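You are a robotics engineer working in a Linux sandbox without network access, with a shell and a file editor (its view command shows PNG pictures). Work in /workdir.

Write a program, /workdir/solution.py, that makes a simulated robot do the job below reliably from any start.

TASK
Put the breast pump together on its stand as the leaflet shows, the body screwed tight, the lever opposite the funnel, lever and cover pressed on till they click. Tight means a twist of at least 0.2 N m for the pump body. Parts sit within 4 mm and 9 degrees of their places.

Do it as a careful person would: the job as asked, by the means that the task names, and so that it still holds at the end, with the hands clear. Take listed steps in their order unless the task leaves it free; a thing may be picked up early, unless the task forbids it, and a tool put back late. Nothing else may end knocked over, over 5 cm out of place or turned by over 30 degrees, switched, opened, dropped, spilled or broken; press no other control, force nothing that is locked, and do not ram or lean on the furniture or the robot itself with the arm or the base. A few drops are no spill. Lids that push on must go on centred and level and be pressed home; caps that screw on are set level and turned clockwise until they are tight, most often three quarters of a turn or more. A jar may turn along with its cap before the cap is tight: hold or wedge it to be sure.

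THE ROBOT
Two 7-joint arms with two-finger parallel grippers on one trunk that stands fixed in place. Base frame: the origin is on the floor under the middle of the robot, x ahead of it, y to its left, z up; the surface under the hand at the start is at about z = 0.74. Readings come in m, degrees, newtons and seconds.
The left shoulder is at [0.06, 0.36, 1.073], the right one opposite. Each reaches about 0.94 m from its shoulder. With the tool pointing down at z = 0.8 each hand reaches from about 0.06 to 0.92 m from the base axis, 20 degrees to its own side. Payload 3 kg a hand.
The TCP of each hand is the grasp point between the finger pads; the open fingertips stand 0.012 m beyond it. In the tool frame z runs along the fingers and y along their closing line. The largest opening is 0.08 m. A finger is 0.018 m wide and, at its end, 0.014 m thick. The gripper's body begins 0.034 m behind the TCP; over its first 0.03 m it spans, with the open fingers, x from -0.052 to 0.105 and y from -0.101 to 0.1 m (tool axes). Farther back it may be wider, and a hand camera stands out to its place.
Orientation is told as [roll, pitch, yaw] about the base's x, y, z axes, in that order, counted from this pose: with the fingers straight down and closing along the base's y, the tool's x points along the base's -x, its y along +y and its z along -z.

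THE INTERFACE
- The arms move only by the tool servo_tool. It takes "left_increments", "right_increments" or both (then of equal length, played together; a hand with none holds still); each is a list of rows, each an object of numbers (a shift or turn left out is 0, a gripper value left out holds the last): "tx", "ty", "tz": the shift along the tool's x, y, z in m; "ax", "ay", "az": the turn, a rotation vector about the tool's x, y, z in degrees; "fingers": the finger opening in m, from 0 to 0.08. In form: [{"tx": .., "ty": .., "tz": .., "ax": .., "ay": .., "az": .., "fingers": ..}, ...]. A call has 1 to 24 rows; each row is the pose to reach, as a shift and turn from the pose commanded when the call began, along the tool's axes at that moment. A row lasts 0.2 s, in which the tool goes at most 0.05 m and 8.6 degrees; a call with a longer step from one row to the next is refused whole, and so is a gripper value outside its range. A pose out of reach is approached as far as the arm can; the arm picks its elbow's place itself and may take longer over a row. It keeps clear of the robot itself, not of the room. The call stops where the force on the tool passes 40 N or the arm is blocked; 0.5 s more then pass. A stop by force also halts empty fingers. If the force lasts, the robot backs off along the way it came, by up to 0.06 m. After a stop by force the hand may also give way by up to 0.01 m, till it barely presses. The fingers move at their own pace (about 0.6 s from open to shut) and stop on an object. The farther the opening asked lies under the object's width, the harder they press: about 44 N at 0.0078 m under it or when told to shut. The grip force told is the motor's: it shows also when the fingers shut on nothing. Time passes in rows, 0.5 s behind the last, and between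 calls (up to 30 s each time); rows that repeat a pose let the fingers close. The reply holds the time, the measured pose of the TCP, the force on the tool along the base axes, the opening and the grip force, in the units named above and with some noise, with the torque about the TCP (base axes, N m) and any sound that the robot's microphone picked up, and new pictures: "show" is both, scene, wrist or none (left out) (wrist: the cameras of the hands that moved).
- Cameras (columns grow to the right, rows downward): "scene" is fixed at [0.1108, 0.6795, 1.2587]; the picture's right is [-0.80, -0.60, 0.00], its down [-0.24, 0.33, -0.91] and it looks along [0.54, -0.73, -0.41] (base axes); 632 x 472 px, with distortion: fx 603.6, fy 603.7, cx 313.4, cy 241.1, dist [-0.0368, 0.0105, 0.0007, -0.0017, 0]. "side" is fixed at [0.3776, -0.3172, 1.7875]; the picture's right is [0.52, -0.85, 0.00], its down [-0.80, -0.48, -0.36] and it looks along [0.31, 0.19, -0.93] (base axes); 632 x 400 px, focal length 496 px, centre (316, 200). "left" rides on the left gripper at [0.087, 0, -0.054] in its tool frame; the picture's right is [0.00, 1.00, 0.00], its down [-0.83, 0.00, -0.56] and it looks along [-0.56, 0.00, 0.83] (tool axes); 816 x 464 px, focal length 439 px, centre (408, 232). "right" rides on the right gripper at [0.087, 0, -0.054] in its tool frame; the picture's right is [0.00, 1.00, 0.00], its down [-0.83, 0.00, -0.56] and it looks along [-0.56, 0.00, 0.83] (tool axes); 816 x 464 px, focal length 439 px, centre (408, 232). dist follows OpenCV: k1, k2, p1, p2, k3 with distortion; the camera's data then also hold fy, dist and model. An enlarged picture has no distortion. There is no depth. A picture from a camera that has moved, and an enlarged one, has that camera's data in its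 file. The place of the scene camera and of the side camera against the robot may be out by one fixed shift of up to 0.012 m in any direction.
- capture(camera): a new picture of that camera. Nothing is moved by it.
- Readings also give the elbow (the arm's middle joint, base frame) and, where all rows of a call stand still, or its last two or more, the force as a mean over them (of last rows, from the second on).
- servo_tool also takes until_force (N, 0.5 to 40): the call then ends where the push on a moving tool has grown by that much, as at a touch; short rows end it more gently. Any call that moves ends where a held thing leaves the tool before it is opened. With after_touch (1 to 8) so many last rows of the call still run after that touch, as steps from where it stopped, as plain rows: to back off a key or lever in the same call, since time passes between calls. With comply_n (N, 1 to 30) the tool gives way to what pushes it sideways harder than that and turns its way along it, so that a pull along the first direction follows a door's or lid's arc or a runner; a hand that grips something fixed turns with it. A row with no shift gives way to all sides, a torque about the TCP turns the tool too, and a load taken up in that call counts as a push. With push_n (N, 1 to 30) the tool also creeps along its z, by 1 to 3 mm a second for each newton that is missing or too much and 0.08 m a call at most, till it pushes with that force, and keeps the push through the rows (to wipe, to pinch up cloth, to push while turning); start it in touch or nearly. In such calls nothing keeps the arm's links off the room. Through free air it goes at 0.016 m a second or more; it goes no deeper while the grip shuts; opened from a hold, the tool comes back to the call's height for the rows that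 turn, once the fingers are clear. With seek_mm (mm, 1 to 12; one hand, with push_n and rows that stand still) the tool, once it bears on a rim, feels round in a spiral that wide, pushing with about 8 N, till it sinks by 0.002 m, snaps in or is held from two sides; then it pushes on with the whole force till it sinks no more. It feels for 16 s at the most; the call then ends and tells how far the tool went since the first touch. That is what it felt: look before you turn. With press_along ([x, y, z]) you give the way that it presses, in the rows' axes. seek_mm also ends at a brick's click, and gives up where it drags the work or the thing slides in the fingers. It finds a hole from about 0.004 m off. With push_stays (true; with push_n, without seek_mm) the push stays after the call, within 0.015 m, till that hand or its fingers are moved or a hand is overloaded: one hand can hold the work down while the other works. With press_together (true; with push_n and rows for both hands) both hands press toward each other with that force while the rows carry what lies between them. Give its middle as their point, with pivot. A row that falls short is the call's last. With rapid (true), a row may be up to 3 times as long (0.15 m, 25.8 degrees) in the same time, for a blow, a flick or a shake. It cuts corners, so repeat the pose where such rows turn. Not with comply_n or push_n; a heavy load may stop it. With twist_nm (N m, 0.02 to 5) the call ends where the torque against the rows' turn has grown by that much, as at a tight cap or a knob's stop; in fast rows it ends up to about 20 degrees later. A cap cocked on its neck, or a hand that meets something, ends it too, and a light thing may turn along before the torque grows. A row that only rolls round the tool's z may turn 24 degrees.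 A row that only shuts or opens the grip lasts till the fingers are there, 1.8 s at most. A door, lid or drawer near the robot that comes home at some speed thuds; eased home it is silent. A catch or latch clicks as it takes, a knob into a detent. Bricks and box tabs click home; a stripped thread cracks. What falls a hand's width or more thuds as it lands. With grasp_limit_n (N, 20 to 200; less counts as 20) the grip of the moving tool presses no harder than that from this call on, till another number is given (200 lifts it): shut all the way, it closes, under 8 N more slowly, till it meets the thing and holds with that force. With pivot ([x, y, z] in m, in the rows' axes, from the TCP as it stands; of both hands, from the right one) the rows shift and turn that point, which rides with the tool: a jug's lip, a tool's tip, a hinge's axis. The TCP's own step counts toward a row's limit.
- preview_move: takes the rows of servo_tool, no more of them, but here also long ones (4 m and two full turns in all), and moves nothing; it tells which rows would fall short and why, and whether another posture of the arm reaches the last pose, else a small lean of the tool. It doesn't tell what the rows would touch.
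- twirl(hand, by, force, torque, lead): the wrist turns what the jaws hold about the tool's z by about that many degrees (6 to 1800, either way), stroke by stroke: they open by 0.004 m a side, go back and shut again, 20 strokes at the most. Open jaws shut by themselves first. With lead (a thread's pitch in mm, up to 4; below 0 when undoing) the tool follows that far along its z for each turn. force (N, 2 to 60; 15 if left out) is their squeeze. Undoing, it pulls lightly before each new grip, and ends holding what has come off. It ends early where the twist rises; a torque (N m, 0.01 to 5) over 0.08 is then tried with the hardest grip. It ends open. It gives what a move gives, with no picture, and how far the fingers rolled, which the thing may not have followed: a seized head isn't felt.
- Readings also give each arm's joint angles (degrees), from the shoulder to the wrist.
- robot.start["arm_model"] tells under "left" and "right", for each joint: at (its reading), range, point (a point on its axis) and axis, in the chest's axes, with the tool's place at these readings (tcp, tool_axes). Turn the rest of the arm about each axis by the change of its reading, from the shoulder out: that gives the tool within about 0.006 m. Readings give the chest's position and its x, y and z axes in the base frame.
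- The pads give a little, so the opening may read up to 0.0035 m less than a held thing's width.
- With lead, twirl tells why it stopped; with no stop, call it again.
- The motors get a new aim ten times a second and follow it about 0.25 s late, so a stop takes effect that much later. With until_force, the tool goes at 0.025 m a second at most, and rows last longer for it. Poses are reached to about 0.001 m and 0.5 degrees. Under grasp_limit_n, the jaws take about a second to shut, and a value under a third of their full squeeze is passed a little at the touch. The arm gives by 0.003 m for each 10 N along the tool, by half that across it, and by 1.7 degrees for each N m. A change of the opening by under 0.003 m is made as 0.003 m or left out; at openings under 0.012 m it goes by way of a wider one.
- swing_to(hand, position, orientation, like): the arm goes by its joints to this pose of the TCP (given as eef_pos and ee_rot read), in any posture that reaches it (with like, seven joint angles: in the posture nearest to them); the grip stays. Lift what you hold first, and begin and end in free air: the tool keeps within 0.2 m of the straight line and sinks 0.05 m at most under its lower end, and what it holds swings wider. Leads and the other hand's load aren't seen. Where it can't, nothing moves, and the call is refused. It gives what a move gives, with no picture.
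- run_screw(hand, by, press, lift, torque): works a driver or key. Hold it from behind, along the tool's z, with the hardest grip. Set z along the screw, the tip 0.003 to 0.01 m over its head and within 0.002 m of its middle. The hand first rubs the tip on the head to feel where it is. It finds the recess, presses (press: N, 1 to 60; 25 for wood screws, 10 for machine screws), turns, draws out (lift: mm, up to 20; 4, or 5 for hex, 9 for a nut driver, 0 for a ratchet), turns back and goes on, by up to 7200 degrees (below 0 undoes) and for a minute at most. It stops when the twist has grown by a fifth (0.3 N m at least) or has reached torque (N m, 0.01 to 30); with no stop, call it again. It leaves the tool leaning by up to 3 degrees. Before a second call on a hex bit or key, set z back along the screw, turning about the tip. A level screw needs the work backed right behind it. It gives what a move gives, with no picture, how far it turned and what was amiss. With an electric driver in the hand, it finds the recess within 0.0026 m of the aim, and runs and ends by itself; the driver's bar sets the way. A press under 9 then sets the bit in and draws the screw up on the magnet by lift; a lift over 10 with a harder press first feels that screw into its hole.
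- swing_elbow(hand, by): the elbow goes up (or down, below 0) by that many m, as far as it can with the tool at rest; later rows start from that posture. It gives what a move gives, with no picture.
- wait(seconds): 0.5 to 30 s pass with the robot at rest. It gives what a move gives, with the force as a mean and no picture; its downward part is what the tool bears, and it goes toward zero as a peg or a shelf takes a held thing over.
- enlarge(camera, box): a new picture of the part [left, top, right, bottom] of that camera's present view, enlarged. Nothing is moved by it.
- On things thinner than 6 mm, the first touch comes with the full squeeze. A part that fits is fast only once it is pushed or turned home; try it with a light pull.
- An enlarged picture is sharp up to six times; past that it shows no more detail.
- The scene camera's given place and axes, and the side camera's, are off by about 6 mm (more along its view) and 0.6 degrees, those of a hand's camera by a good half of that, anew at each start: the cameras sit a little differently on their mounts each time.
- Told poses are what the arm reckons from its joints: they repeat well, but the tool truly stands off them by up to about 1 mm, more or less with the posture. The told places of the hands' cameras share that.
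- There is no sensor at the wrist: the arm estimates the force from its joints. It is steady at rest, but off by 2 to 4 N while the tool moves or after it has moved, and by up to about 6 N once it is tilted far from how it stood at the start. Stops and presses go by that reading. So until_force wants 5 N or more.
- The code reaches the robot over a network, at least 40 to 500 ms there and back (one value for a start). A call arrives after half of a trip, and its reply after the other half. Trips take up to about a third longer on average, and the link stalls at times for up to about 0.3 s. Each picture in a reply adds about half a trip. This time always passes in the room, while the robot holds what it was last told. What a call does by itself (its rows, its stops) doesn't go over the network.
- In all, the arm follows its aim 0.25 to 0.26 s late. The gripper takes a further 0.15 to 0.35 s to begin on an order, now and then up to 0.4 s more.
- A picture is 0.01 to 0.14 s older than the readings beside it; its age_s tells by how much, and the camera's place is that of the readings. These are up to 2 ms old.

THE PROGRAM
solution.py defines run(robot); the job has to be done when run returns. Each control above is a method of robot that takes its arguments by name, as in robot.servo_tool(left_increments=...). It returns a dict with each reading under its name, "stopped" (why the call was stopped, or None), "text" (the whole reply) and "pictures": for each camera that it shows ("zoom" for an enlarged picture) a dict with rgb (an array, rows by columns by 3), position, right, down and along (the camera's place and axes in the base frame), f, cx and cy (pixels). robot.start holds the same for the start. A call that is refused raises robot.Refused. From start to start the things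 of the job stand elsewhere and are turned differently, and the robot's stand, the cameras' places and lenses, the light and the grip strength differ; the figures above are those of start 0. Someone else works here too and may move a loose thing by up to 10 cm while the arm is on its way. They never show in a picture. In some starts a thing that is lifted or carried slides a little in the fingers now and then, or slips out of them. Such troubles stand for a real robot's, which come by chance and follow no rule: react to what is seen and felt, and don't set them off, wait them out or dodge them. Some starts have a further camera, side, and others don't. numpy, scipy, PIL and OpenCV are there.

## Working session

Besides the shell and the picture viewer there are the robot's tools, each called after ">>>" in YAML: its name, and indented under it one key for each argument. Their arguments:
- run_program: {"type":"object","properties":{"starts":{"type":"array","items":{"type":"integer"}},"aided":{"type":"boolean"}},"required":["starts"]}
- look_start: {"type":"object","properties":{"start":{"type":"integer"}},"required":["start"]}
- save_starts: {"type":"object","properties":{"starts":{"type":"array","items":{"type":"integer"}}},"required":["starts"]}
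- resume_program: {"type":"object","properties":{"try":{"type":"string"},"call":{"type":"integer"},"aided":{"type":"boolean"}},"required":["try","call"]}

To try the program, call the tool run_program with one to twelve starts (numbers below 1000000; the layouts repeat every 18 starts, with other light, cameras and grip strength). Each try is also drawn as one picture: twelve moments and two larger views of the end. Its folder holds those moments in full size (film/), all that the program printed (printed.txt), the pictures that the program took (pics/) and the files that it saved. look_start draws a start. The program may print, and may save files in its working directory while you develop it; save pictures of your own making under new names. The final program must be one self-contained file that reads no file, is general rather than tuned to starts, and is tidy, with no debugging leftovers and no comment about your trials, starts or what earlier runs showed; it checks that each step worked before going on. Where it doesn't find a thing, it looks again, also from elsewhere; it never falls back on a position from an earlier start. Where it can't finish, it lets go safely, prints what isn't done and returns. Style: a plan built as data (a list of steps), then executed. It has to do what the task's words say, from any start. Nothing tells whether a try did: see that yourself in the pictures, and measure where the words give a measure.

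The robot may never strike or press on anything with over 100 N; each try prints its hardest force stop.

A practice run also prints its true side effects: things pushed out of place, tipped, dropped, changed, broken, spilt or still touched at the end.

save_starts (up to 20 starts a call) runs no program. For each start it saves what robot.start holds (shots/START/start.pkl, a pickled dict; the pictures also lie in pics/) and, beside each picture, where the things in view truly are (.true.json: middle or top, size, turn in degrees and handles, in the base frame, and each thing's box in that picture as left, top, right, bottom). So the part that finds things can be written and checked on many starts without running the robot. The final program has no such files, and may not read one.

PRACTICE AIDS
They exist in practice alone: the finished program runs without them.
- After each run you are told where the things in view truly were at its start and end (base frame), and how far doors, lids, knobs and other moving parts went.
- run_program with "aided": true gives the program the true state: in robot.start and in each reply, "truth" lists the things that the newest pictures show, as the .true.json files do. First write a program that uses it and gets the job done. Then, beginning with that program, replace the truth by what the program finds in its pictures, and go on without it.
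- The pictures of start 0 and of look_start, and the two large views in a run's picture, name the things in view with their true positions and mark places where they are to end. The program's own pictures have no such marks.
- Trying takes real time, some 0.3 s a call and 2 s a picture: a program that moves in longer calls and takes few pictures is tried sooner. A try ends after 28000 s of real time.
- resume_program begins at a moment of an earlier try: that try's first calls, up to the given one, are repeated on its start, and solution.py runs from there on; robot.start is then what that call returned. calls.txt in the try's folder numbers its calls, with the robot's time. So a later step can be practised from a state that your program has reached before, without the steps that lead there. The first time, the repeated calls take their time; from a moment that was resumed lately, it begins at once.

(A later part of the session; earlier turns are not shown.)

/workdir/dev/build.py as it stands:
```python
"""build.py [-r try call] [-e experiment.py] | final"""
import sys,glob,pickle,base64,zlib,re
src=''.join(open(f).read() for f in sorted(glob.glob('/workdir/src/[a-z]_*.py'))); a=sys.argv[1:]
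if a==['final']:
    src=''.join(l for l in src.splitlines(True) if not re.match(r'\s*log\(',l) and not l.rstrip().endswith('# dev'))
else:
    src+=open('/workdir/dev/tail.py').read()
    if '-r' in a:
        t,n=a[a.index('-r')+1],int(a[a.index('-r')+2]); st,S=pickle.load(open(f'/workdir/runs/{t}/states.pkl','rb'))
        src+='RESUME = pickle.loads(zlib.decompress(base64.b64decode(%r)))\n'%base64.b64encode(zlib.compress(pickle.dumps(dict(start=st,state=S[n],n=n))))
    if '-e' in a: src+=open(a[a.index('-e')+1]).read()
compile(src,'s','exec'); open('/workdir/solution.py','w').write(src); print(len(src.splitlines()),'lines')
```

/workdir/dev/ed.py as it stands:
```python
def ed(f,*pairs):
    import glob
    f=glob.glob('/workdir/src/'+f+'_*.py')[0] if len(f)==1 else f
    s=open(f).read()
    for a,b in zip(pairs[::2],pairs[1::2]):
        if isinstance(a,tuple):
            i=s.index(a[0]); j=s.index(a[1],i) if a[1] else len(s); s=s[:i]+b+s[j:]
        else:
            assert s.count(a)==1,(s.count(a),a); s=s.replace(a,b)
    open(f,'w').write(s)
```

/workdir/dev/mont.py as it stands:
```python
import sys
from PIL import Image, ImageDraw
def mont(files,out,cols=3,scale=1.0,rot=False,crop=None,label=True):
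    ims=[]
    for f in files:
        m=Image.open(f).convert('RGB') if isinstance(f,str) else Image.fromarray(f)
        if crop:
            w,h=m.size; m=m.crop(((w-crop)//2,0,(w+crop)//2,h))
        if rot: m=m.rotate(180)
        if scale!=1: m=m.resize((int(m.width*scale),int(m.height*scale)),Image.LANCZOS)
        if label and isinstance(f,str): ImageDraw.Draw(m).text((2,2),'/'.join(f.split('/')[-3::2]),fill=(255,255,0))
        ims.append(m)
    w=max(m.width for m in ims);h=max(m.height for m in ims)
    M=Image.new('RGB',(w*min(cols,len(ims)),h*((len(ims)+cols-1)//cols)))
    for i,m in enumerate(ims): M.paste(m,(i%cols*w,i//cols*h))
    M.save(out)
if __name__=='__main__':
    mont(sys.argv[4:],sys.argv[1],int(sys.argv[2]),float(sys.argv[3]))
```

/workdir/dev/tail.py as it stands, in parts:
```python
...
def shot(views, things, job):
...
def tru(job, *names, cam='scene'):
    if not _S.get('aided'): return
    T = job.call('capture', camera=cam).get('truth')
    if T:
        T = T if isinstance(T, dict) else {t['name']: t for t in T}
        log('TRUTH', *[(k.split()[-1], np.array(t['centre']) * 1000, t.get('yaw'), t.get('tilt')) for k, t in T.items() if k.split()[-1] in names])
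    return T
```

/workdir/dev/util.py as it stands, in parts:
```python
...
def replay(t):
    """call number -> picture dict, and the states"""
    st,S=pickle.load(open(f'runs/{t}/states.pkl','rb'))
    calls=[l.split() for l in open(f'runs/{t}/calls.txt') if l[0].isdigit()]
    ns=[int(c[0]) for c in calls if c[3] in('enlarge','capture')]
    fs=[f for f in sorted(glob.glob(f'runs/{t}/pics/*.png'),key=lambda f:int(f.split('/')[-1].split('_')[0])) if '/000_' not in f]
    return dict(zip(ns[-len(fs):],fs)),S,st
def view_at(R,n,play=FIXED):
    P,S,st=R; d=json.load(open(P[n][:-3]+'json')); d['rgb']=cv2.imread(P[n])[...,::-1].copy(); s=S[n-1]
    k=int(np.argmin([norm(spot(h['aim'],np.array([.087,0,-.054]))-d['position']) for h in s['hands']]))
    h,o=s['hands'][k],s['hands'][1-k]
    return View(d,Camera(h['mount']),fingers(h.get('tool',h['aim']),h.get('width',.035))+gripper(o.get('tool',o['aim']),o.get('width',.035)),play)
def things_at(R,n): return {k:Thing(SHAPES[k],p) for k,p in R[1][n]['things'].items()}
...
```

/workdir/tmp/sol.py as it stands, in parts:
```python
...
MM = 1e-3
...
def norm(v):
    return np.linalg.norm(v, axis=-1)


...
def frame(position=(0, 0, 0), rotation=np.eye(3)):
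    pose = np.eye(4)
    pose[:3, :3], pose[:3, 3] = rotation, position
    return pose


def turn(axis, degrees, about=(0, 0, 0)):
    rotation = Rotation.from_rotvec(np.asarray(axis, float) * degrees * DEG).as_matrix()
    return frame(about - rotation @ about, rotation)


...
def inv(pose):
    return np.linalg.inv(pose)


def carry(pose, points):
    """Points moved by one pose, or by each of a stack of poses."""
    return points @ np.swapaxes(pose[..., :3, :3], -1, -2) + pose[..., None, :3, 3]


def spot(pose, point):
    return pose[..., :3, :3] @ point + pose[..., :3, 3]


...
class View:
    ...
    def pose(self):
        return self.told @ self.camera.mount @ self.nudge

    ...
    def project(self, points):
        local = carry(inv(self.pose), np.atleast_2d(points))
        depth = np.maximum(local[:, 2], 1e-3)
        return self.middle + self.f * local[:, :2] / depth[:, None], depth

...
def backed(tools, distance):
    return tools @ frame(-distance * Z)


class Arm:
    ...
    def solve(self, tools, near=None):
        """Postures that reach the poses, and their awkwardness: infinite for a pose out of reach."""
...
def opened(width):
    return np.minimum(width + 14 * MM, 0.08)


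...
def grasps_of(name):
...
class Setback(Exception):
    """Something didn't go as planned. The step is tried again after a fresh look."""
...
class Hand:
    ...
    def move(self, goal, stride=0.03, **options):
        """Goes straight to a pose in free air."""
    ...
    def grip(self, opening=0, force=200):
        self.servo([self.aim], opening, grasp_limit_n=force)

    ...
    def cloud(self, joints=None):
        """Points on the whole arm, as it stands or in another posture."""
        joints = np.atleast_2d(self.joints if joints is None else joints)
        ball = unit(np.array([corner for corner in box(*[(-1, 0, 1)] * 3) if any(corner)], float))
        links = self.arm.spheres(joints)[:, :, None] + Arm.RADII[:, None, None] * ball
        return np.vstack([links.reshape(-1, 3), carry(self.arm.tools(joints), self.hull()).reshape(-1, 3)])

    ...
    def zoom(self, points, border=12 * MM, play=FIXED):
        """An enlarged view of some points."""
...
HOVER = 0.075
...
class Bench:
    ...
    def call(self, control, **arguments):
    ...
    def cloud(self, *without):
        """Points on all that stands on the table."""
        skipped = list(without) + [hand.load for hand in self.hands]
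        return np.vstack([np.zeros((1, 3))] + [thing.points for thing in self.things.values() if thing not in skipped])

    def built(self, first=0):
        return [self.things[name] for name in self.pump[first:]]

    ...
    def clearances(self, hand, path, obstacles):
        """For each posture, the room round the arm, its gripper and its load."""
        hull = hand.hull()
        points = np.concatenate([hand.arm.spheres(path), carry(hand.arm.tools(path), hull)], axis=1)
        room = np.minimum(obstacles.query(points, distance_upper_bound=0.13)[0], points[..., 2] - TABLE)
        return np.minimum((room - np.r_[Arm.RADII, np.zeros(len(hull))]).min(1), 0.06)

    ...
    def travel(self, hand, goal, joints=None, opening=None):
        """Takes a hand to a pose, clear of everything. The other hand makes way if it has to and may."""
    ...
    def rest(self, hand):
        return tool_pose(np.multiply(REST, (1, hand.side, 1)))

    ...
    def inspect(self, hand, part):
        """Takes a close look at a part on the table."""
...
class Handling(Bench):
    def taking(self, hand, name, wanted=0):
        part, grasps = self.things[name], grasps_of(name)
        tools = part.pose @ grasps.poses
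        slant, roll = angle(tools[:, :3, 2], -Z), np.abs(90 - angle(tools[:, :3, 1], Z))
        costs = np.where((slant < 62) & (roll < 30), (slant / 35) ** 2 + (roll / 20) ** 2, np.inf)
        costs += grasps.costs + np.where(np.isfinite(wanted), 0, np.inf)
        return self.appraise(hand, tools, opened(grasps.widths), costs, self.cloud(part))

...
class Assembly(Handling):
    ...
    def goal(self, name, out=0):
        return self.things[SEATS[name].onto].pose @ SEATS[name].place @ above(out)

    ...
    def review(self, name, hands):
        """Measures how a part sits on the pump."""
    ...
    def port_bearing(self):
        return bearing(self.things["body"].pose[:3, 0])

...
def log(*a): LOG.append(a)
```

```bash
cd /workdir && cat dev/tail.py dev/util.py dev/dry.py dev/see.py dev/lg.sh; ls runs shots | head -60
```

```text
# ---- dev harness
import pickle, time, traceback, base64, zlib, os
np.set_printoptions(precision=2, suppress=True, linewidth=250, legacy='1.25')
_S = dict(n=0, clock=0, shots=0, t0=time.time(), job=None, states={})
_f = open('log.txt', 'w')
def _fmt(x):
    if isinstance(x, (float, np.floating)) or (isinstance(x, np.ndarray) and x.ndim == 0): return '%.3g' % x
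    if isinstance(x, (list, tuple)): return '(' + ' '.join(map(_fmt, x)) + ')'
    if isinstance(x, np.ndarray): return '[' + ' '.join('%g' % round(v, 1 if abs(x).max() > 1.5 else 2) for v in x.ravel()) + ']'
    if isinstance(x, dict): return ' '.join(k + _fmt(v) for k, v in x.items())
    return str(x)
def log(*a): print('#%d %.0fs' % (_S['n'], _S['clock']), *map(_fmt, a), file=_f, flush=True)
def shot(views, things, job):
    ims = []
    for v in views:
        im = np.array(v.picture['rgb'])
        for t in things:
            tr = Trace(t, v, list(job.things.values()), 2 * MM)
            if len(tr.local):
                for p, s in zip(tr.pixels.round().astype(int), tr.support()): im[p[1]-1:p[1]+2, p[0]-1:p[0]+2] = (0, 255, 0) if s > .4 else (255, 0, 0)
        ims.append(cv2.resize(im, (816, 464))[::-1, ::-1])
    name = 'v%03d.jpg' % _S['n']; cv2.imwrite(name, np.hstack(ims)[..., ::-1]); return name
def _state(j):
    return dict(things={n: t.pose for n, t in j.things.items()}, pump=list(j.pump), extra={k: getattr(j, k) for k in getattr(j, 'KEEP', ())},
                hands=[dict(aim=h.aim, tool=h.tool, width=h.width, joints=h.joints, mount=h.camera.mount, hold=h.hold, busy=h.busy, load=[n for n, t in j.things.items() if t is h.load]) for h in j.hands])
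class _Robot:
    def __init__(s, r): s.r = r; s.Refused = r.Refused; s.start = r.start
    def __getattr__(s, k):
        def f(**a):
            if _S['job']: _S['states'][_S['n']] = _state(_S['job'])
            _S['n'] += 1; r = getattr(s.r, k)(**a); _S['clock'] = r.get('clock', _S['clock']); _S['last'] = r
            ex = [l for l in r['text'].split('\n') if l and not l.startswith(('left_', 'right_', 'chest', 'clock', 'left j', 'right j', 'stops so'))]
            if k not in ('enlarge', 'capture') and (ex or r['stopped']): log('TEXT', k, ' / '.join(ex)[:400])
            return r
        return f
_init = Bench.__init__
def _new(self, robot):
    _init(self, robot); _S['job'] = self
    if RESUME:
        st = RESUME['state']; self.things = {n: Thing(SHAPES[n], p) for n, p in st['things'].items()}; self.pump = st['pump']
        for k, v in st['extra'].items(): setattr(self, k, v)
        top = np.zeros(CELLS[::-1]); top[50:520, 50:300] = 1; self.table_top = ndimage.distance_transform_edt(top) * CELL
        for h, d in zip(self.hands, st['hands']):
            h.aim, h.camera.mount, h.hold, h.busy = d['aim'], d['mount'], d['hold'], d['busy']
            h.load = self.things[d['load'][0]] if d['load'] else None
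        self.call('wait', seconds=0.5)
Bench.__init__ = _new
_run = run
def run(robot):
    r = _Robot(robot); _S['aided'] = 'truth' in robot.start
    if RESUME:
        r.start = RESUME['start']; _S['n'] = RESUME['n']
        for h in ('left', 'right'): r.start['pictures'][h]['rgb'] = np.zeros((464, 816, 3), np.uint8)
    try: (EXPERIMENT or _run)(r)
    except BaseException: log(traceback.format_exc()); print(traceback.format_exc().split('\n')[-2])
    if _S['job']: _S['states'][_S['n']] = _state(_S['job'])
    st = {k: v for k, v in r.start.items() if k not in ('pictures', 'truth', 'text')}
    st['pictures'] = {h: {k: v for k, v in r.start['pictures'][h].items() if k != 'rgb'} for h in ('left', 'right')}
    pickle.dump((st, _S['states']), open('states.pkl', 'wb')); log('END real', time.time() - _S['t0'], 'cpu', time.process_time())
RESUME = None
EXPERIMENT = None
def tru(job, *names, cam='scene'):
    if not _S.get('aided'): return
    T = job.call('capture', camera=cam).get('truth')
    if T:
        T = T if isinstance(T, dict) else {t['name']: t for t in T}
        log('TRUTH', *[(k.split()[-1], np.array(t['centre']) * 1000, t.get('yaw'), t.get('tilt')) for k, t in T.items() if k.split()[-1] in names])
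    return T
import sys,glob,pickle,types,json,time
sys.path.insert(0,'/workdir/dev')
from mont import mont
import rect
def source(pat='[a-y]_*.py'): return ''.join(open(f).read() for f in sorted(glob.glob('/workdir/src/'+pat)))
open('/workdir/tmp/sol.py','w').write(source()+'\nLOG=[]\ndef log(*a): LOG.append(a)\n'); sys.path.insert(0,'/workdir/tmp')
import sol
from sol import *
np.set_printoptions(precision=2,suppress=True,linewidth=200)
HANDS=('left','right')
def short(n): return n.split()[-1]
def truth(s): return {short(k):v for k,v in rect.truth(s%18).items()}
def draw(view,things,others=(),up=1,crop=None):
    im=cv2.resize(np.ascontiguousarray(view.picture['rgb']),None,fx=up,fy=up,interpolation=cv2.INTER_CUBIC)
    P=[]
    for t in things:
        tr=Trace(t,view,list(things)+list(others),2*MM)
        if not len(tr.local): continue
        for p,s in zip(tr.pixels,tr.support()):
            q=((p+.5)*up-.5).round().astype(int); im[q[1]:q[1]+2,q[0]:q[0]+2]=(0,255,0) if s>.4 else (255,0,0);P.append(q)
    if crop and P:
        c=(np.min(P,0)+np.max(P,0))/2; h=max(np.ptp(P,axis=0).max()*1.15,40)
        im=cv2.resize(cv2.getRectSubPix(im,(int(h),int(h)),tuple(map(float,c))),(crop,crop),interpolation=cv2.INTER_AREA if h>crop else cv2.INTER_CUBIC)
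    return im
def true_poses(n,t):
    sh=SHAPES[n]; c=np.array(t['centre'])
    if t['tilt']<3:
        yaw=t['yaw']+(180 if n=='body' else 90)
        T=turn(Z,yaw); p=c-spot(T,sh.centre); p[2]=t['foot_top_z'][0]; return [frame(p)@T]
    out=[]
    for r in sh.rests:
        if abs(angle(r[:3,2],Z)-t['tilt'])<8:
            for flip in ((180,) if n=='body' else (0,180)):
                T=turn(Z,t['yaw']+flip-bearing(r[:3,0]))@r; out.append(frame([c[0],c[1],TABLE])@T)
    return out
def tool_of(r,h): return frame(r[h+'_eef_pos'],Rotation.from_euler('xyz',r[h+'_ee_rot'],degrees=True).as_matrix()@np.diag([-1.,1,-1]))
def load9(s):
    out=pickle.load(open(f'runs/009_start{s}/survey.pkl','rb'));Zs,F=pickle.load(open(f'runs/009_start{s}/zooms.pkl','rb'))
    for z in Zs+F: z[-1]['rgb']=cv2.imdecode(z[-1]['rgb'],1)
    return out,Zs,F
def loadb(s):
    P,M,N=pickle.load(open('tmp/bundle.pkl','rb'))[s]
    out,Zs,F=load9(s); cams={h:Camera(M[h]) for h in HANDS}
    th={n:Thing(SHAPES[n],p) for n,p in P.items()}
    zv=[(short(n),View(p,cams[h],fingers(tool_of(out[k],h),.08))) for k,h,n,p in Zs]
    for (n,v),g in zip(zv,N): v.nudge=g
    wide=[View(out[k]['pictures'][h],cams[h],fingers(tool_of(out[k],h),.08)) for k in range(1,5) for h in HANDS]
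    return th,zv,wide,cams,out,F
def world(s):
    T=truth(s); W={n:Thing(SHAPES[n],true_poses(n,t)[0]) for n,t in T.items()}
    if 'leaflet' not in W: W['leaflet']=Thing(SHAPES['leaflet'],frame((.97,.1,TABLE)))
    return W
def replay(t):
    """call number -> picture dict, and the states"""
    st,S=pickle.load(open(f'runs/{t}/states.pkl','rb'))
    calls=[l.split() for l in open(f'runs/{t}/calls.txt') if l[0].isdigit()]
    ns=[int(c[0]) for c in calls if c[3] in('enlarge','capture')]
    fs=[f for f in sorted(glob.glob(f'runs/{t}/pics/*.png'),key=lambda f:int(f.split('/')[-1].split('_')[0])) if '/000_' not in f]
    return dict(zip(ns[-len(fs):],fs)),S,st
def view_at(R,n,play=FIXED):
    P,S,st=R; d=json.load(open(P[n][:-3]+'json')); d['rgb']=cv2.imread(P[n])[...,::-1].copy(); s=S[n-1]
    k=int(np.argmin([norm(spot(h['aim'],np.array([.087,0,-.054]))-d['position']) for h in s['hands']]))
    h,o=s['hands'][k],s['hands'][1-k]
    return View(d,Camera(h['mount']),fingers(h.get('tool',h['aim']),h.get('width',.035))+gripper(o.get('tool',o['aim']),o.get('width',.035)),play)
def things_at(R,n): return {k:Thing(SHAPES[k],p) for k,p in R[1][n]['things'].items()}
def bench_at(t,n):
    st,S=pickle.load(open(f'runs/{t}/states.pkl','rb')); s=S[n]
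    for h in HANDS: st['pictures'][h]['rgb']=np.zeros((464,816,3),np.uint8)
    j=Assembly(types.SimpleNamespace(start=st,Refused=KeyError))
    j.things={k:Thing(SHAPES[k],p) for k,p in s['things'].items()}; j.pump=s['pump']
    for k,v in s['extra'].items(): setattr(j,k,v)
    top=np.zeros(CELLS[::-1]); top[50:520,50:300]=1; j.table_top=ndimage.distance_transform_edt(top)*CELL
    for h,d in zip(j.hands,s['hands']):
        h.aim,h.camera.mount,h.hold,h.busy,h.tool,h.width,h.joints=(d[k] for k in('aim','mount','hold','busy','tool','width','joints'))
        h.load=j.things[d['load'][0]] if d['load'] else None
    return j
from util import *
import traceback
def fmt(x):
    if isinstance(x,(float,np.floating)): return '%.3g'%x
    if isinstance(x,(list,tuple)): return '('+' '.join(map(fmt,x))+')'
    if isinstance(x,np.ndarray): return '['+' '.join('%g'%round(v,1 if abs(x).max()>1.5 else 2) for v in x.ravel())+']'
    return str(x)
sol._S={'last':{'left_grasp_force':0,'right_grasp_force':0}}; sol.tru=lambda *a,**k:None; sol.shot=lambda *a:''
class Dry(Assembly):
    def __init__(s,n):
        st=pickle.load(open(f'shots/{n}/start.pkl','rb')); super().__init__(types.SimpleNamespace(start=st,Refused=KeyError))
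        s.things=world(n)
        P=pickle.load(open('tmp/layouts.pkl','rb'))[n]
        for k,p in P.items(): s.things[k].pose=p
        top=np.zeros(CELLS[::-1]); top[50:520,50:290]=1; s.table_top=ndimage.distance_transform_edt(top)*CELL
    def call(s,control,**a):
        for h in s.hands:
            if control=='swing_to' and a['hand']==h.name: h.joints=np.array(a['like']); h.tool=tool_pose(a['position'],a['orientation'])
            for r in a.get(h.name+'_increments',[]):
                h.tool=h.aim@twist(np.array([r['tx'],r['ty'],r['tz'],r['ax']*DEG,r['ay']*DEG,r['az']*DEG]))
                h.joints=h.arm.solve(h.tool[None],h.joints)[0][0]
                if 'fingers' in r: h.width=r['fingers'] or getattr(h,'girth',0)
            if h.load: h.load.pose=h.tool@h.hold
        s.heard+='click'
        return dict(stopped='torque' if 'twist_nm' in a else None)
    def close_on(s,hand,tool,width,*a,**k): hand.girth=width; super().close_on(hand,tool,width,*a,**k)
    def inspect(s,*a): pass
    def close_views(s,*a): return []
    def check_load(s,*a): return 1
    def measure(s,*a): pass
    def review(s,name,*a): return True
    def push(s,*a,**k): pass
    def press(s,hand,name): s.things[name].pose=s.goal(name)
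    def survey(s): pass
if __name__=='__main__':
  for n in eval(sys.argv[1]):
    j=Dry(n); sol.LOG.clear(); t0=time.time()
    try:
        j.set_out('stand')
        for p in ('bottle','valve','body'): j.insert(p)
        j.screw('body'); j.things['body'].pose[2,3]=.833; j.face('body')
        for p in ('diaphragm','stem','lever','funnel','cushion','cover'): j.insert(p)
        res='ok'
    except Setback as e: res='FAIL %s %s'%(e,[f.name for f in traceback.extract_tb(e.__traceback__)][1:])
    out=[]
    for l in sol.LOG:
        if l[0]=='fetch': out.append('%s:%s%s%.1f'%(l[1][:4],l[2][0],'>'*int(l[4]),l[3]))
        elif l[0] in('screw','face'): out.append('%s:%s%.1f@%d'%(l[0],l[2][0],l[1],l[3]))
        elif l[0]=='brace': out.append('b%.1f'%l[3])
        elif l[0]=='spot': out.append(fmt(l[1][:2]))
        elif l[0]=='meeting': out.append('m%.1f/%.2f'%(l[1]-8*l[2][2],l[2][2]))
        elif l[0]=='watch' and not np.isfinite(l[2]): out.append('NOWATCH')
    print(n,res,*out,'%.0fs'%(time.time()-t0),flush=True)
import sys,os,cv2,numpy as np,glob
from mont import mont
ims=[]
for a in sys.argv[1:]:
    t,ns=a.split(':')
    for n in ns.split(','):
        f=f'runs/{t}/v{int(n):03d}.jpg' if n.isdigit() else sorted(glob.glob(f'runs/{t}/{n}'))[-1]
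        im=cv2.imread(f)[...,::-1]
        for k in range(0,im.shape[1],816):
            m=np.ascontiguousarray(im[:,k:k+816]);cv2.putText(m,f'{t} {n}',(5,22),0,.7,(255,255,0),2);ims.append(m)
mont(ims,'tmp/a.png',3 if len(ims)>4 else 2,.62 if len(ims)>4 else .8)
#!/bin/bash
# lg.sh try [from-pattern] [width]
sed -n "/${2:-STEP}/,\$p" /workdir/runs/$1/log.txt | grep -v '^  \|^$' | cut -c1-${3:-170}
runs:
002_start0
003_start0
003_start10
003_start6
004_start10
005_start6
006_start6
007_start6
008_start0
008_start1
008_start11
008_start13
008_start17
008_start3
008_start5
008_start6
008_start9
009_start0
009_start13
009_start16
009_start2
009_start6
009_start9
010_start0
010_start2
010_start6
011_start0
012_start0
013_start0
014_start0
014_start2
014_start6
015_start6
016_start6
017_start6
018_start6
019_start6

shots:
0
1
10
11
12
13
14
15
16
17
2
3
4
5
6
7
8
9
```

View /workdir/start0/pics/000_scene.png

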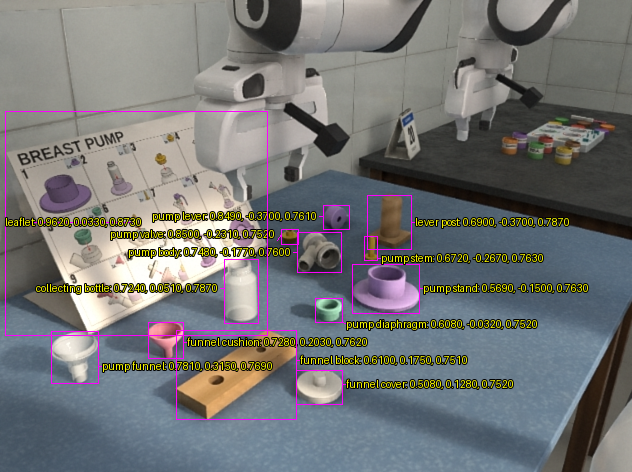

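```bash
cd /workdir/dev && python3 - <<'E'
from ed import ed
ed('e','''        return joints, np.where((norm(miss) < 0.004) & (spare[:, 6] >= 0), cost, np.inf)
''','''        return joints, np.where((norm(miss) < 0.004) & (spare[:, 6] >= 0), cost, np.inf)

    def behind(self, tool, near, distance):
        """The farthest pose within a distance straight behind a tool's that is in reach, and its posture."""
        tools = np.array([backed(tool, back) for back in np.linspace(distance, 0, 11)])
        joints, costs = self.solve(tools, near)
        k = np.argmax(np.isfinite(costs))
        return tools[k], joints[k]
''')
ed('i','''        hand.move(backed(hand.aim, back - 0.02))
''','''        hand.move(hand.arm.behind(hand.aim, hand.joints, back - 0.02)[0])
''','''        self.travel(hand, backed(tools[k], 0.16), joints[k], 0.07)
''','''        self.travel(hand, *hand.arm.behind(tools[k], joints[k], 0.16), 0.07)
''','(click and "click" in self.heard)','(click and self.clicked)',
'''axis, unloaded, self.heard = self.goal(name)[:3, 2], hand.force, ""''','''axis, unloaded, self.clicked = self.goal(name)[:3, 2], hand.force, False''',
'''log("pushed", "click" in self.heard,''','''log("pushed", self.clicked,''')
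ed('g','''self.robot, self.heard = robot, ""''','''self.robot, self.clicked = robot, False''',
'''        self.heard += reply["text"].lower()
''','''        self.clicked |= any(sound in reply["text"].partition("heard")[2] for sound in ("snap", "click"))
''','''        joints = hand.arm.solve(goal[None], joints)[0][0]
''','''        (joints,), (awkward,) = hand.arm.solve(goal[None], joints)
        if not np.isfinite(awkward):
            raise Setback(f"a place is out of the {hand.name} arm's reach")
''')
E
cd .. && grep -n "heard" runs/019_start6/log.txt | head; python3 dev/build.py -r 019_start6 394
```

```text
23:#369 511s TEXT servo_tool heard: snap
1795 lines
```

>>> resume_program:
  try: "019_start6"
  call: 394
  aided: true

```text
start 6: the program ran to its end; ended at 644 s after 78 calls; force stops 1, the hardest at 40 N; side effects: pump bottle is still touched; picture: runs/020_start6/film.png
truly, at the start (base frame, m): pump stand middle [0.729, 0.176, 0.763], turned 59.0 degrees; collecting bottle middle [0.546, 0.054, 0.787], turned -53.0 degrees; pump valve middle [0.552, 0.175, 0.752], turned 171.0 degrees; pump diaphragm middle [0.666, 0.055, 0.752], turned 10.0 degrees; pump stem middle [0.771, 0.004, 0.763], turned -156.0 degrees; pump funnel middle [0.653, 0.539, 0.769], turned 141.0 degrees; funnel cushion middle [0.547, 0.243, 0.762], turned -174.0 degrees; pump body middle [0.709, 0.32, 0.78], turned -76.0 degrees; pump lever middle [0.723, -0.178, 0.76], turned 54.0 degrees; funnel cover middle [0.711, 0.433, 0.752], turned -4.0 degrees; lever post middle [0.67, -0.232, 0.787], turned -63.0 degrees; funnel block middle [0.61, 0.375, 0.751], turned -90.0 degrees
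truly, at the end (base frame, m): pump stand middle [0.5, -0.122, 0.763], turned 13.0 degrees; collecting bottle middle [0.499, -0.123, 0.799], turned -8.0 degrees; pump valve middle [0.499, -0.123, 0.846], turned -143.0 degrees; pump stem middle [0.5, -0.123, 0.924], turned 157.0 degrees; pump funnel middle [0.511, -0.061, 0.909], turned 154.0 degrees; funnel cushion middle [0.547, 0.243, 0.762], turned -175.0 degrees; pump body middle [0.503, -0.105, 0.873], turned -101.0 degrees; pump lever middle [0.496, -0.143, 0.878], turned -100.0 degrees; funnel cover middle [0.711, 0.433, 0.752], turned -4.0 degrees; lever post middle [0.666, -0.233, 0.787], turned -65.0 degrees
<run_path>.Setback: the pump or the held part isn't where it was
```

```bash
cd /workdir && dev/lg.sh 020_start6 STEP 220; ls runs/020_start6/*.jpg
```

```text
#395 543s STEP insert funnel
#395 543s fetch funnel left 0.725 False 0.0558 [-0 0 65] [0 -0 -1] (0.648)
#399 548s inspect 0.535 [654.2 538.4 769.6] v399.jpg
#402 553s grip 54.4 55.8 [-0.14 0.24 -0.22] 34.8
#405 556s in hand 0.528 [0.78 0.46 0.07] [0.23 -0.15 -0] v405.jpg
#407 560s brace right 171 2.18
#412 569s grip 52.2 53 [0.14 -0.3 -0.2] 28.4
#414 570s in hand 0.471 [-0.12 -0.2 -0.1] [0.04 0.11 -0] v414.jpg
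#414 570s measure 0.471 0.683 pump [-0.8 -1.6 0.4] [-0.36 -0.78 -0.52] 0.984 hold [0.01 -0.23 0.1] v414.jpg
#414 570s line up [-0.7 -2.9 -10.2] [0.48 -0.13 0]
#416 572s in hand 0.479 [0.01 0.19 -0.44] [-0.02 0.04 -0] v416.jpg
#416 572s measure 0.479 0.672 pump [0.05 -0.04 0.21] [-0.01 0.02 0.01] 0.958 hold [0.09 0.17 0.44] v416.jpg
#416 572s line up [0.15 0.01 -0.63] [0.47 -0.17 0]
#418 576s in (0.527 0.306 0.274) [-0.4 1.9 -0.8]
#418 576s push 0.702 0 give 0.291 [-0.4 1.9 -0.8] 54
#419 577s push 4.25 1.32 give 1.97 [-0.5 4.2 1.9] 54
#420 579s push 10.3 2.14 give 4.15 [0.7 8 6.6] 54
#421 581s push 15.6 2.29 give 7 [-0.1 11.3 11] 54
#422 582s push 21.6 3 give 9.29 [0.7 14.9 15.8] 54
#423 583s TEXT servo_tool stopped in row 3 (left hand): the force on the tool passed its limit at 40 N (the readings are from after the stop); the commanded pose is now the measured one
#423 583s pushed False (-2.49 3.02 0.228)
#427 587s review funnel 0.377 0.568 (-3.91 1.17 2.51) v427.jpg
#428 587s TRUTH (stand [500 -120 763] 13 0) (funnel [511 -61 909] 155 50) (body [503 -104 872] -101 0)
#430 592s press from 4
#430 592s push -0.805 0 give -0.0711 [0.9 0.8 -2.1] 40.3
#431 593s push 0.211 2.73 give 0.196 [0.82 0.51 -0.36] 40.3
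#432 594s push 2.19 4.48 give 1.45 [0.4 1.3 1.8] 40.3
#433 596s push 11.1 3.88 give 5.05 [-0.4 6.3 9.5] 40.3
#434 597s push 16.3 4.06 give 7.87 [-0.6 9.6 13.7] 40.3
#435 599s push 23.5 4.23 give 10.7 [-2.6 14.4 19.7] 40.3
#436 600s push 26.1 4.35 give 12.7 [-2.1 15.9 21.8] 40.3
#437 601s push 29.1 4.47 give 13.9 [-2.4 17.4 24.5] 40.3
#440 604s review funnel 0.371 0.569 (-3.92 1.34 2.85) v440.jpg
#441 604s TRUTH (stand [500 -122 763] 13 0) (funnel [511 -62 909] 154 50) (body [503 -105 873] -101 0)
#447 612s STEP insert cushion
#447 612s fetch cushion left 1.23 False 0.0488 [-0 0 49.5] [0 -0 -1] (0.94)
#451 616s inspect 0.775 [548.3 241.8 762.1] v451.jpg
#454 622s grip 42.5 48.8 [-0.19 -0.07 -0.38] 0.4
#457 624s in hand 0.178 [7.2 -26.5 20.7] [-47 -12.4 -0.1] v457.jpg
#459 627s brace right 168 1.92
#464 634s grip 52.2 53 [-0.01 -0.65 -0.1] 29.6
#466 636s in hand 0.427 [-3.4 1.5 -19.4] [-3.8 0.6 -0] v466.jpg
#466 636s measure 0.413 0.579 pump [-0.48 -0.57 -0] [0.16 0.46 -0.41] 0.633 hold [-14 -3.8 15] v466.jpg
#466 636s line up [4 -1 8] [4.3 -1 -0]
#468 638s in hand 0.42 [0.5 -13.2 -3.8] [-18.2 -4.7 -0.6] v468.jpg
#468 638s measure 0.547 0.417 pump [0.4 -0.24 -0.23] [0.27 0.51 -0.4] 0.749 hold [-9.8 -2.8 -13.3] v468.jpg
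#468 638s line up [0.1 15 6.7] [24 7.4 0]
#469 641s TEXT servo_tool left hand out of reach, approached as far as the arm can: row 6 (row 6: the arm would meet the other arm; short by 0.001 m and 3.0 degrees)
#470 641s in hand 0.455 [-0.2 -18.4 -4.9] [-15.7 0.1 -0.8] v470.jpg
#470 641s measure 0.52 0 pump [-0.6 4.3 -0] [-0.12 -1.36 1.15] 0.89 hold [-8.2 -4.9 -16.1] v470.jpg
#470 641s line up [-4.1 20.3 15.6] [21.3 0.7 -0]
#471 643s TEXT servo_tool left hand out of reach, approached as far as the arm can: row 1 (row 1: the arm would meet the other arm; short by 0.001 m and 4.0 degrees)
#472 643s in hand 0.607 [0.15 0.98 0.77] [4.3 0.1 -0] v472.jpg
#472 643s lost v472.jpg
#472 643s Traceback (most recent call last):
<run_path>.Setback: the pump or the held part isn't where it was
#472 643s END real 434 cpu 12.4
runs/020_start6/v399.jpg
runs/020_start6/v405.jpg
runs/020_start6/v414.jpg
runs/020_start6/v416.jpg
runs/020_start6/v427.jpg
runs/020_start6/v440.jpg
runs/020_start6/v451.jpg
runs/020_start6/v457.jpg
runs/020_start6/v466.jpg
runs/020_start6/v468.jpg
runs/020_start6/v470.jpg
runs/020_start6/v472.jpg
```

```bash
cd /workdir && rm -f tmp/a.png; python3 dev/see.py 020_start6:416,427,440,451,457,466
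```

```text
(no output)
```

View /workdir/tmp/a.png

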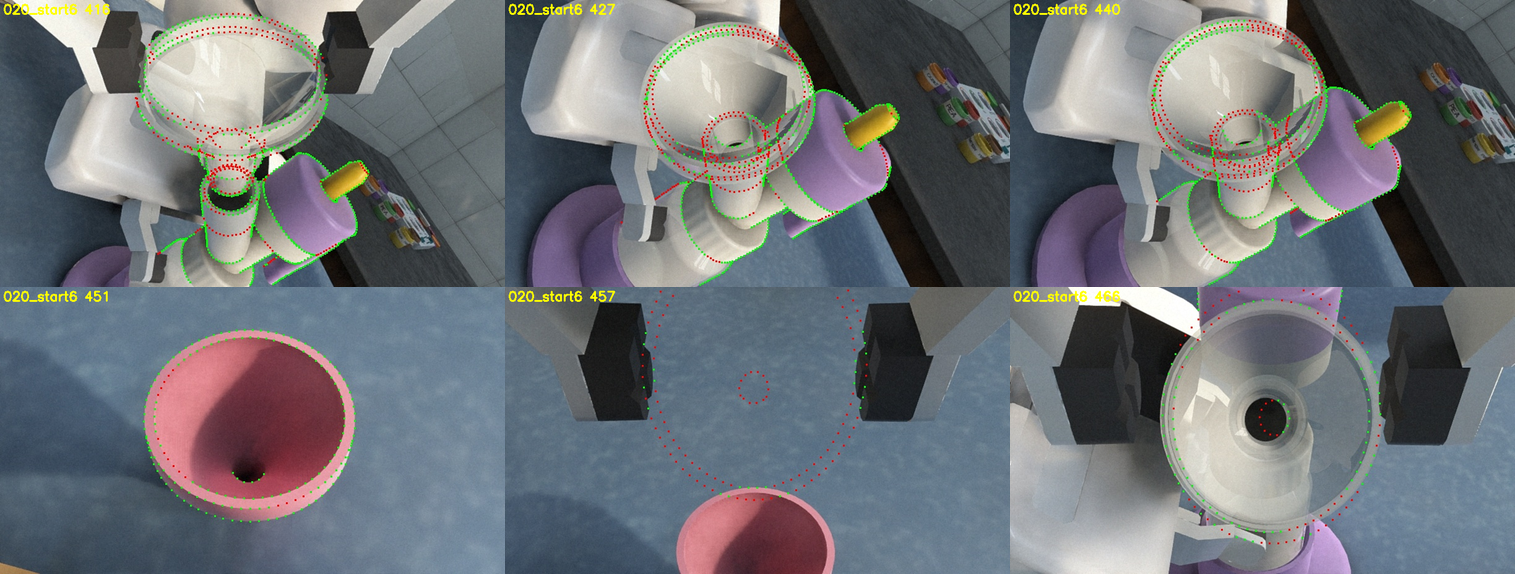

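```bash
cd /workdir && cat > dev/x1.py <<'E'
def EXPERIMENT(robot):
    job = Assembly(robot); L, R = job.hands
    col = job.built(1); f = job.things['funnel']
    pts = np.vstack([job.things[n].points for n in ('funnel', 'body')])
    target = pts.mean(0); n = 0
    for around in (job.port_bearing() + 90, job.port_bearing() - 90, job.port_bearing() + 60, job.port_bearing() - 120):
        for hand in (R, L):
            tools = np.array([frame(target) @ turn(Z, around) @ turn(Y, 90 + slope) @ turn(Z, 90) @ frame(-distance * Z) @ inv(hand.eye) for slope in (5, 15, 25) for distance in (0.22, 0.28)])
            joints, costs = hand.arm.solve(tools)
            room = job.clearances(hand, joints, cKDTree(job.cloud()))
            ok = np.flatnonzero(np.isfinite(costs) & (room > 0.03))
            log('view', around, hand.name, costs, room)
            if len(ok):
                job.travel(hand, tools[ok[0]], joints[ok[0]], 0.08)
                job.review('funnel', [hand]); job.travel(hand, job.rest(hand)); break
    part = job.things['cushion']; g = grasps_of('cushion')
    joints, costs = job.taking(L, 'cushion', g.seating); k = np.argmin(costs + g.seating)
    job.travel(L, backed(part.pose @ g.poses[k], HOVER), joints[k], opened(g.widths[k]))
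    job.inspect(L, part)
    L.move(part.pose @ g.poses[k], 0.01)
    for w in (46, 42, 38, 34, 30, 26, 20):
        L.grip(w * MM); r = job.call('wait', seconds=0.5)
        log('squeeze', w, L.width * 1000, r['left_grasp_force'], shot([L.zoom(part.points)], [part], job))
    L.move(frame(0.03 * Z) @ L.aim, 0.005)
    log('lifted', L.width * 1000, shot([L.zoom(part.points + 0.02 * Z)], [], job)); tru(job, 'cushion')
E
python3 dev/build.py -r 020_start6 446 -e dev/x1.py; sed -n '/^44[3-9] /p' runs/020_start6/calls.txt | cut -c1-150
```

```text
1820 lines
443 608.1 s servo_tool
444 609.3 s servo_tool
445 610.9 s servo_tool
446 611.7 s servo_tool
447 612.5 s servo_tool
448 615.1 s swing_to
449 616.3 s servo_tool
```

>>> resume_program:
  try: "020_start6"
  call: 446
  aided: true

```text
start 6: the program ran to its end; ended at 683 s after 58 calls; force stops 1, the hardest at 40 N; side effects: pump cushion is still touched; picture: runs/021_start6/film.png
truly, at the start (base frame, m): pump stand middle [0.729, 0.176, 0.763], turned 59.0 degrees; collecting bottle middle [0.546, 0.054, 0.787], turned -53.0 degrees; pump valve middle [0.552, 0.175, 0.752], turned 171.0 degrees; pump diaphragm middle [0.666, 0.055, 0.752], turned 10.0 degrees; pump stem middle [0.771, 0.004, 0.763], turned -156.0 degrees; pump funnel middle [0.653, 0.539, 0.769], turned 141.0 degrees; funnel cushion middle [0.547, 0.243, 0.762], turned -174.0 degrees; pump body middle [0.709, 0.32, 0.78], turned -76.0 degrees; pump lever middle [0.723, -0.178, 0.76], turned 54.0 degrees; funnel cover middle [0.711, 0.433, 0.752], turned -4.0 degrees; lever post middle [0.67, -0.232, 0.787], turned -63.0 degrees; funnel block middle [0.61, 0.375, 0.751], turned -90.0 degrees
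truly, at the end (base frame, m): pump stand middle [0.5, -0.122, 0.763], turned 13.0 degrees; collecting bottle middle [0.499, -0.123, 0.799], turned -8.0 degrees; pump stem middle [0.5, -0.123, 0.924], turned 157.0 degrees; pump funnel middle [0.511, -0.062, 0.909], turned 154.0 degrees; funnel cushion middle [0.547, 0.242, 0.791], turned 180.0 degrees; pump body middle [0.503, -0.105, 0.873], turned -101.0 degrees; pump lever middle [0.495, -0.143, 0.878], turned -100.0 degrees; funnel cover middle [0.711, 0.433, 0.752], turned -4.0 degrees; funnel block middle [0.61, 0.375, 0.751], turned -90.0 degrees; leaflet middle [0.946, 0.141, 0.873], turned -91.0 degrees
```

```bash
cd /workdir && dev/lg.sh 021_start6 view 220; ls runs/021_start6/*.jpg | xargs -n1 basename | tr '\n' ' '
```

```text
#447 613s view 169 right [1.3 inf 0.7 2.6 0.5 0.7] [0.06 0.01 0.06 0.06 0.06 0.06]
#450 615s review funnel 0.209 0.713 (-3.36 0.77 5.49) v450.jpg
#451 615s TRUTH (stand [500 -122 763] 13 0) (funnel [511 -62 909] 154 51) (body [503 -105 873] -101 0)
#453 621s view -10.6 right [inf inf inf inf 1.7 1.8] [0.06 0.06 0.06 0.06 0.06 0.06]
#457 626s review funnel 0.176 0.687 (-1.79 1.8 7.61) v457.jpg
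#458 626s TRUTH (stand [500 -122 763] 13 0) (funnel [511 -62 909] 154 51) (body [503 -105 873] -101 0)
#461 632s view 139 right [0.53 0.63 0.41 0.47 0.31 0.35] [0.06 0.06 0.06 0.06 0.06 0.06]
#464 637s review funnel 0.314 0.678 (0.0655 2.19 5.7) v464.jpg
#465 637s TRUTH (stand [500 -122 763] 13 0) (funnel [511 -62 909] 154 51) (body [503 -105 873] -101 0)
#467 643s view -40.6 right [inf inf inf inf inf inf] [0.06 0.06 0.06 0.06 0.06 0.06]
#467 643s view -40.6 left [inf inf 2.3 3 1 1.3] [0.06 0.06 0.06 0.06 0.05 0.06]
#472 649s review funnel 0.429 0.672 (1.07 1.02 5.94) v472.jpg
#473 649s TRUTH (stand [500 -122 763] 13 0) (funnel [511 -62 909] 154 51) (body [503 -105 873] -101 0)
#479 658s inspect 0.78 [548.1 241.9 762.1] v479.jpg
#483 663s squeeze 46 46.6 1.9 v483.jpg
#486 666s squeeze 42 40.7 0.5 v486.jpg
#489 669s squeeze 38 37 0.7 v489.jpg
#492 672s squeeze 34 33.3 1.5 v492.jpg
#495 674s squeeze 30 28.1 1 v495.jpg
#498 677s squeeze 26 25.5 1.4 v498.jpg
#501 680s squeeze 20 21.8 9.5 v501.jpg
#503 682s lifted 21.8 v503.jpg
#504 682s TRUTH (cushion [547 242 791] 180 0)
#504 682s END real 284 cpu 3.85
v450.jpg v457.jpg v464.jpg v472.jpg v479.jpg v483.jpg v486.jpg v489.jpg v492.jpg v495.jpg v498.jpg v501.jpg v503.jpg 
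```

```bash
cd /workdir && rm -f tmp/a.png; python3 dev/see.py 021_start6:450,457,472,483,486,492,498,501,503
```

```text
(no output)
```

View /workdir/tmp/a.png

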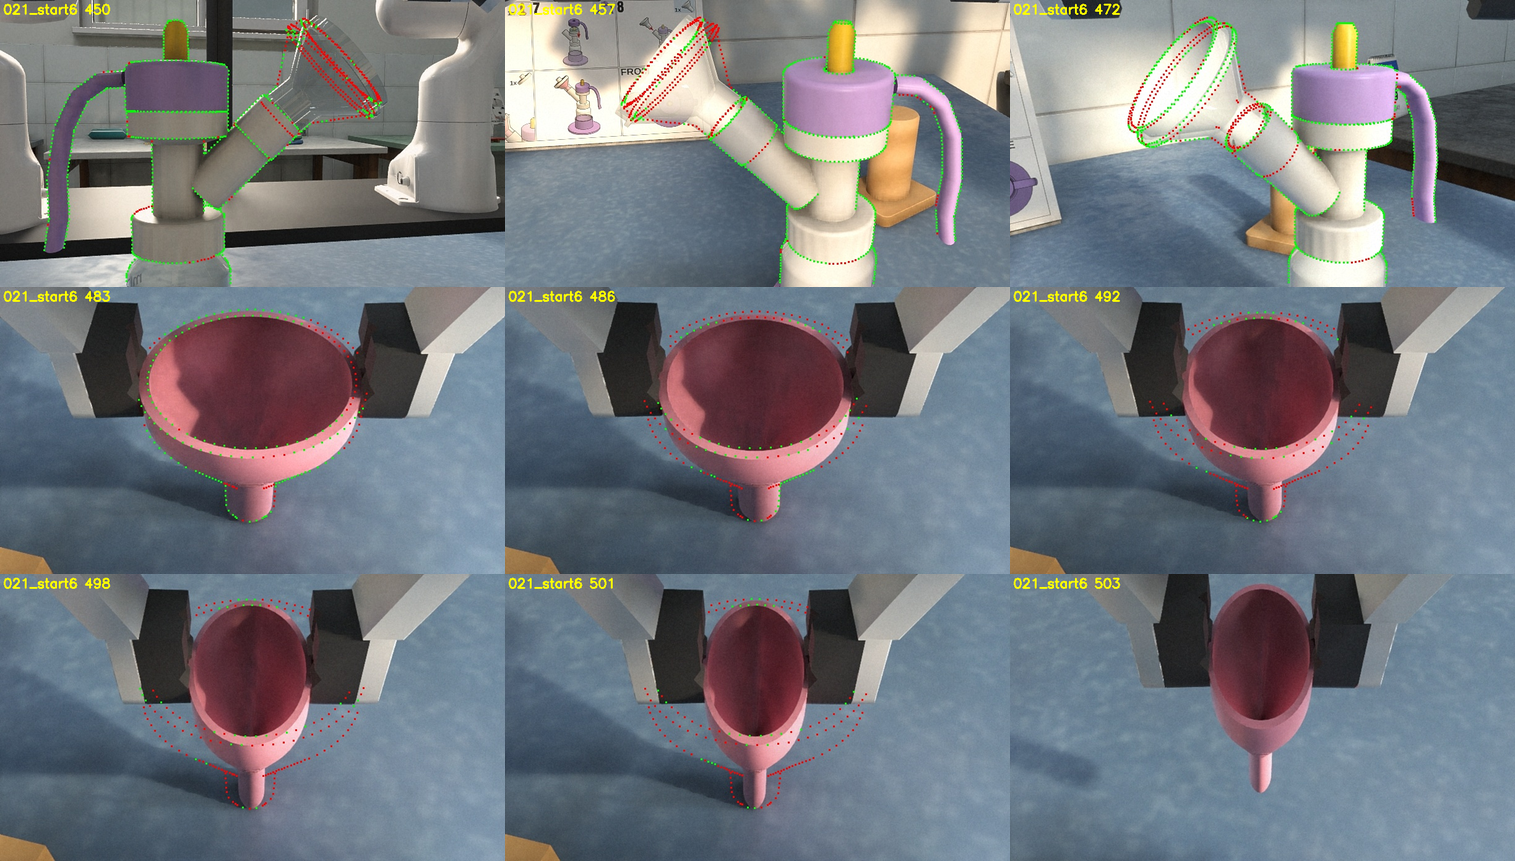

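```bash
cd /workdir && cat > dev/x2.py <<'E'
from util import *
R=replay('021_start6'); ims=[]
for n in (450,457,464,472):
    v=view_at(R,n); T=things_at(R,n+1); b=T['body']
    # rectify onto the body's x-z plane
    S=7; xs=np.arange(-10,110,1/S); zs=np.arange(125,10,-1/S)
    G=np.stack(np.meshgrid(xs,[0],zs,indexing='ij'),-1)[:,0].transpose(1,0,2)*MM
    px=v.project(carry(b.pose,G.reshape(-1,3)))[0].reshape(len(zs),len(xs),2).astype(np.float32)
    im=cv2.remap(np.ascontiguousarray(v.picture['rgb']),px,None,cv2.INTER_CUBIC)
    for x in range(0,110,10):
        for z in range(20,125,10): cv2.circle(im,(int((x+10)*S),int((125-z)*S)),2,(255,0,0) if x%50 or z%50 else (0,255,255),-1)
    ims.append(im); print(n,spot(inv(b.pose),v.pose[:3,3])*1000, v.size)
mont(ims[:2],'tmp/a.png',2,1)
E
rm -f tmp/a.png; python3 dev/x2.py
```

```text
450 [  29.17 -226.57   72.72] [816 464]
457 [ 24.76 203.53 149.13] [816 464]
464 [ -82.19 -198.1    73.47] [816 464]
472 [139.3  189.56 115.88] [816 464]
```

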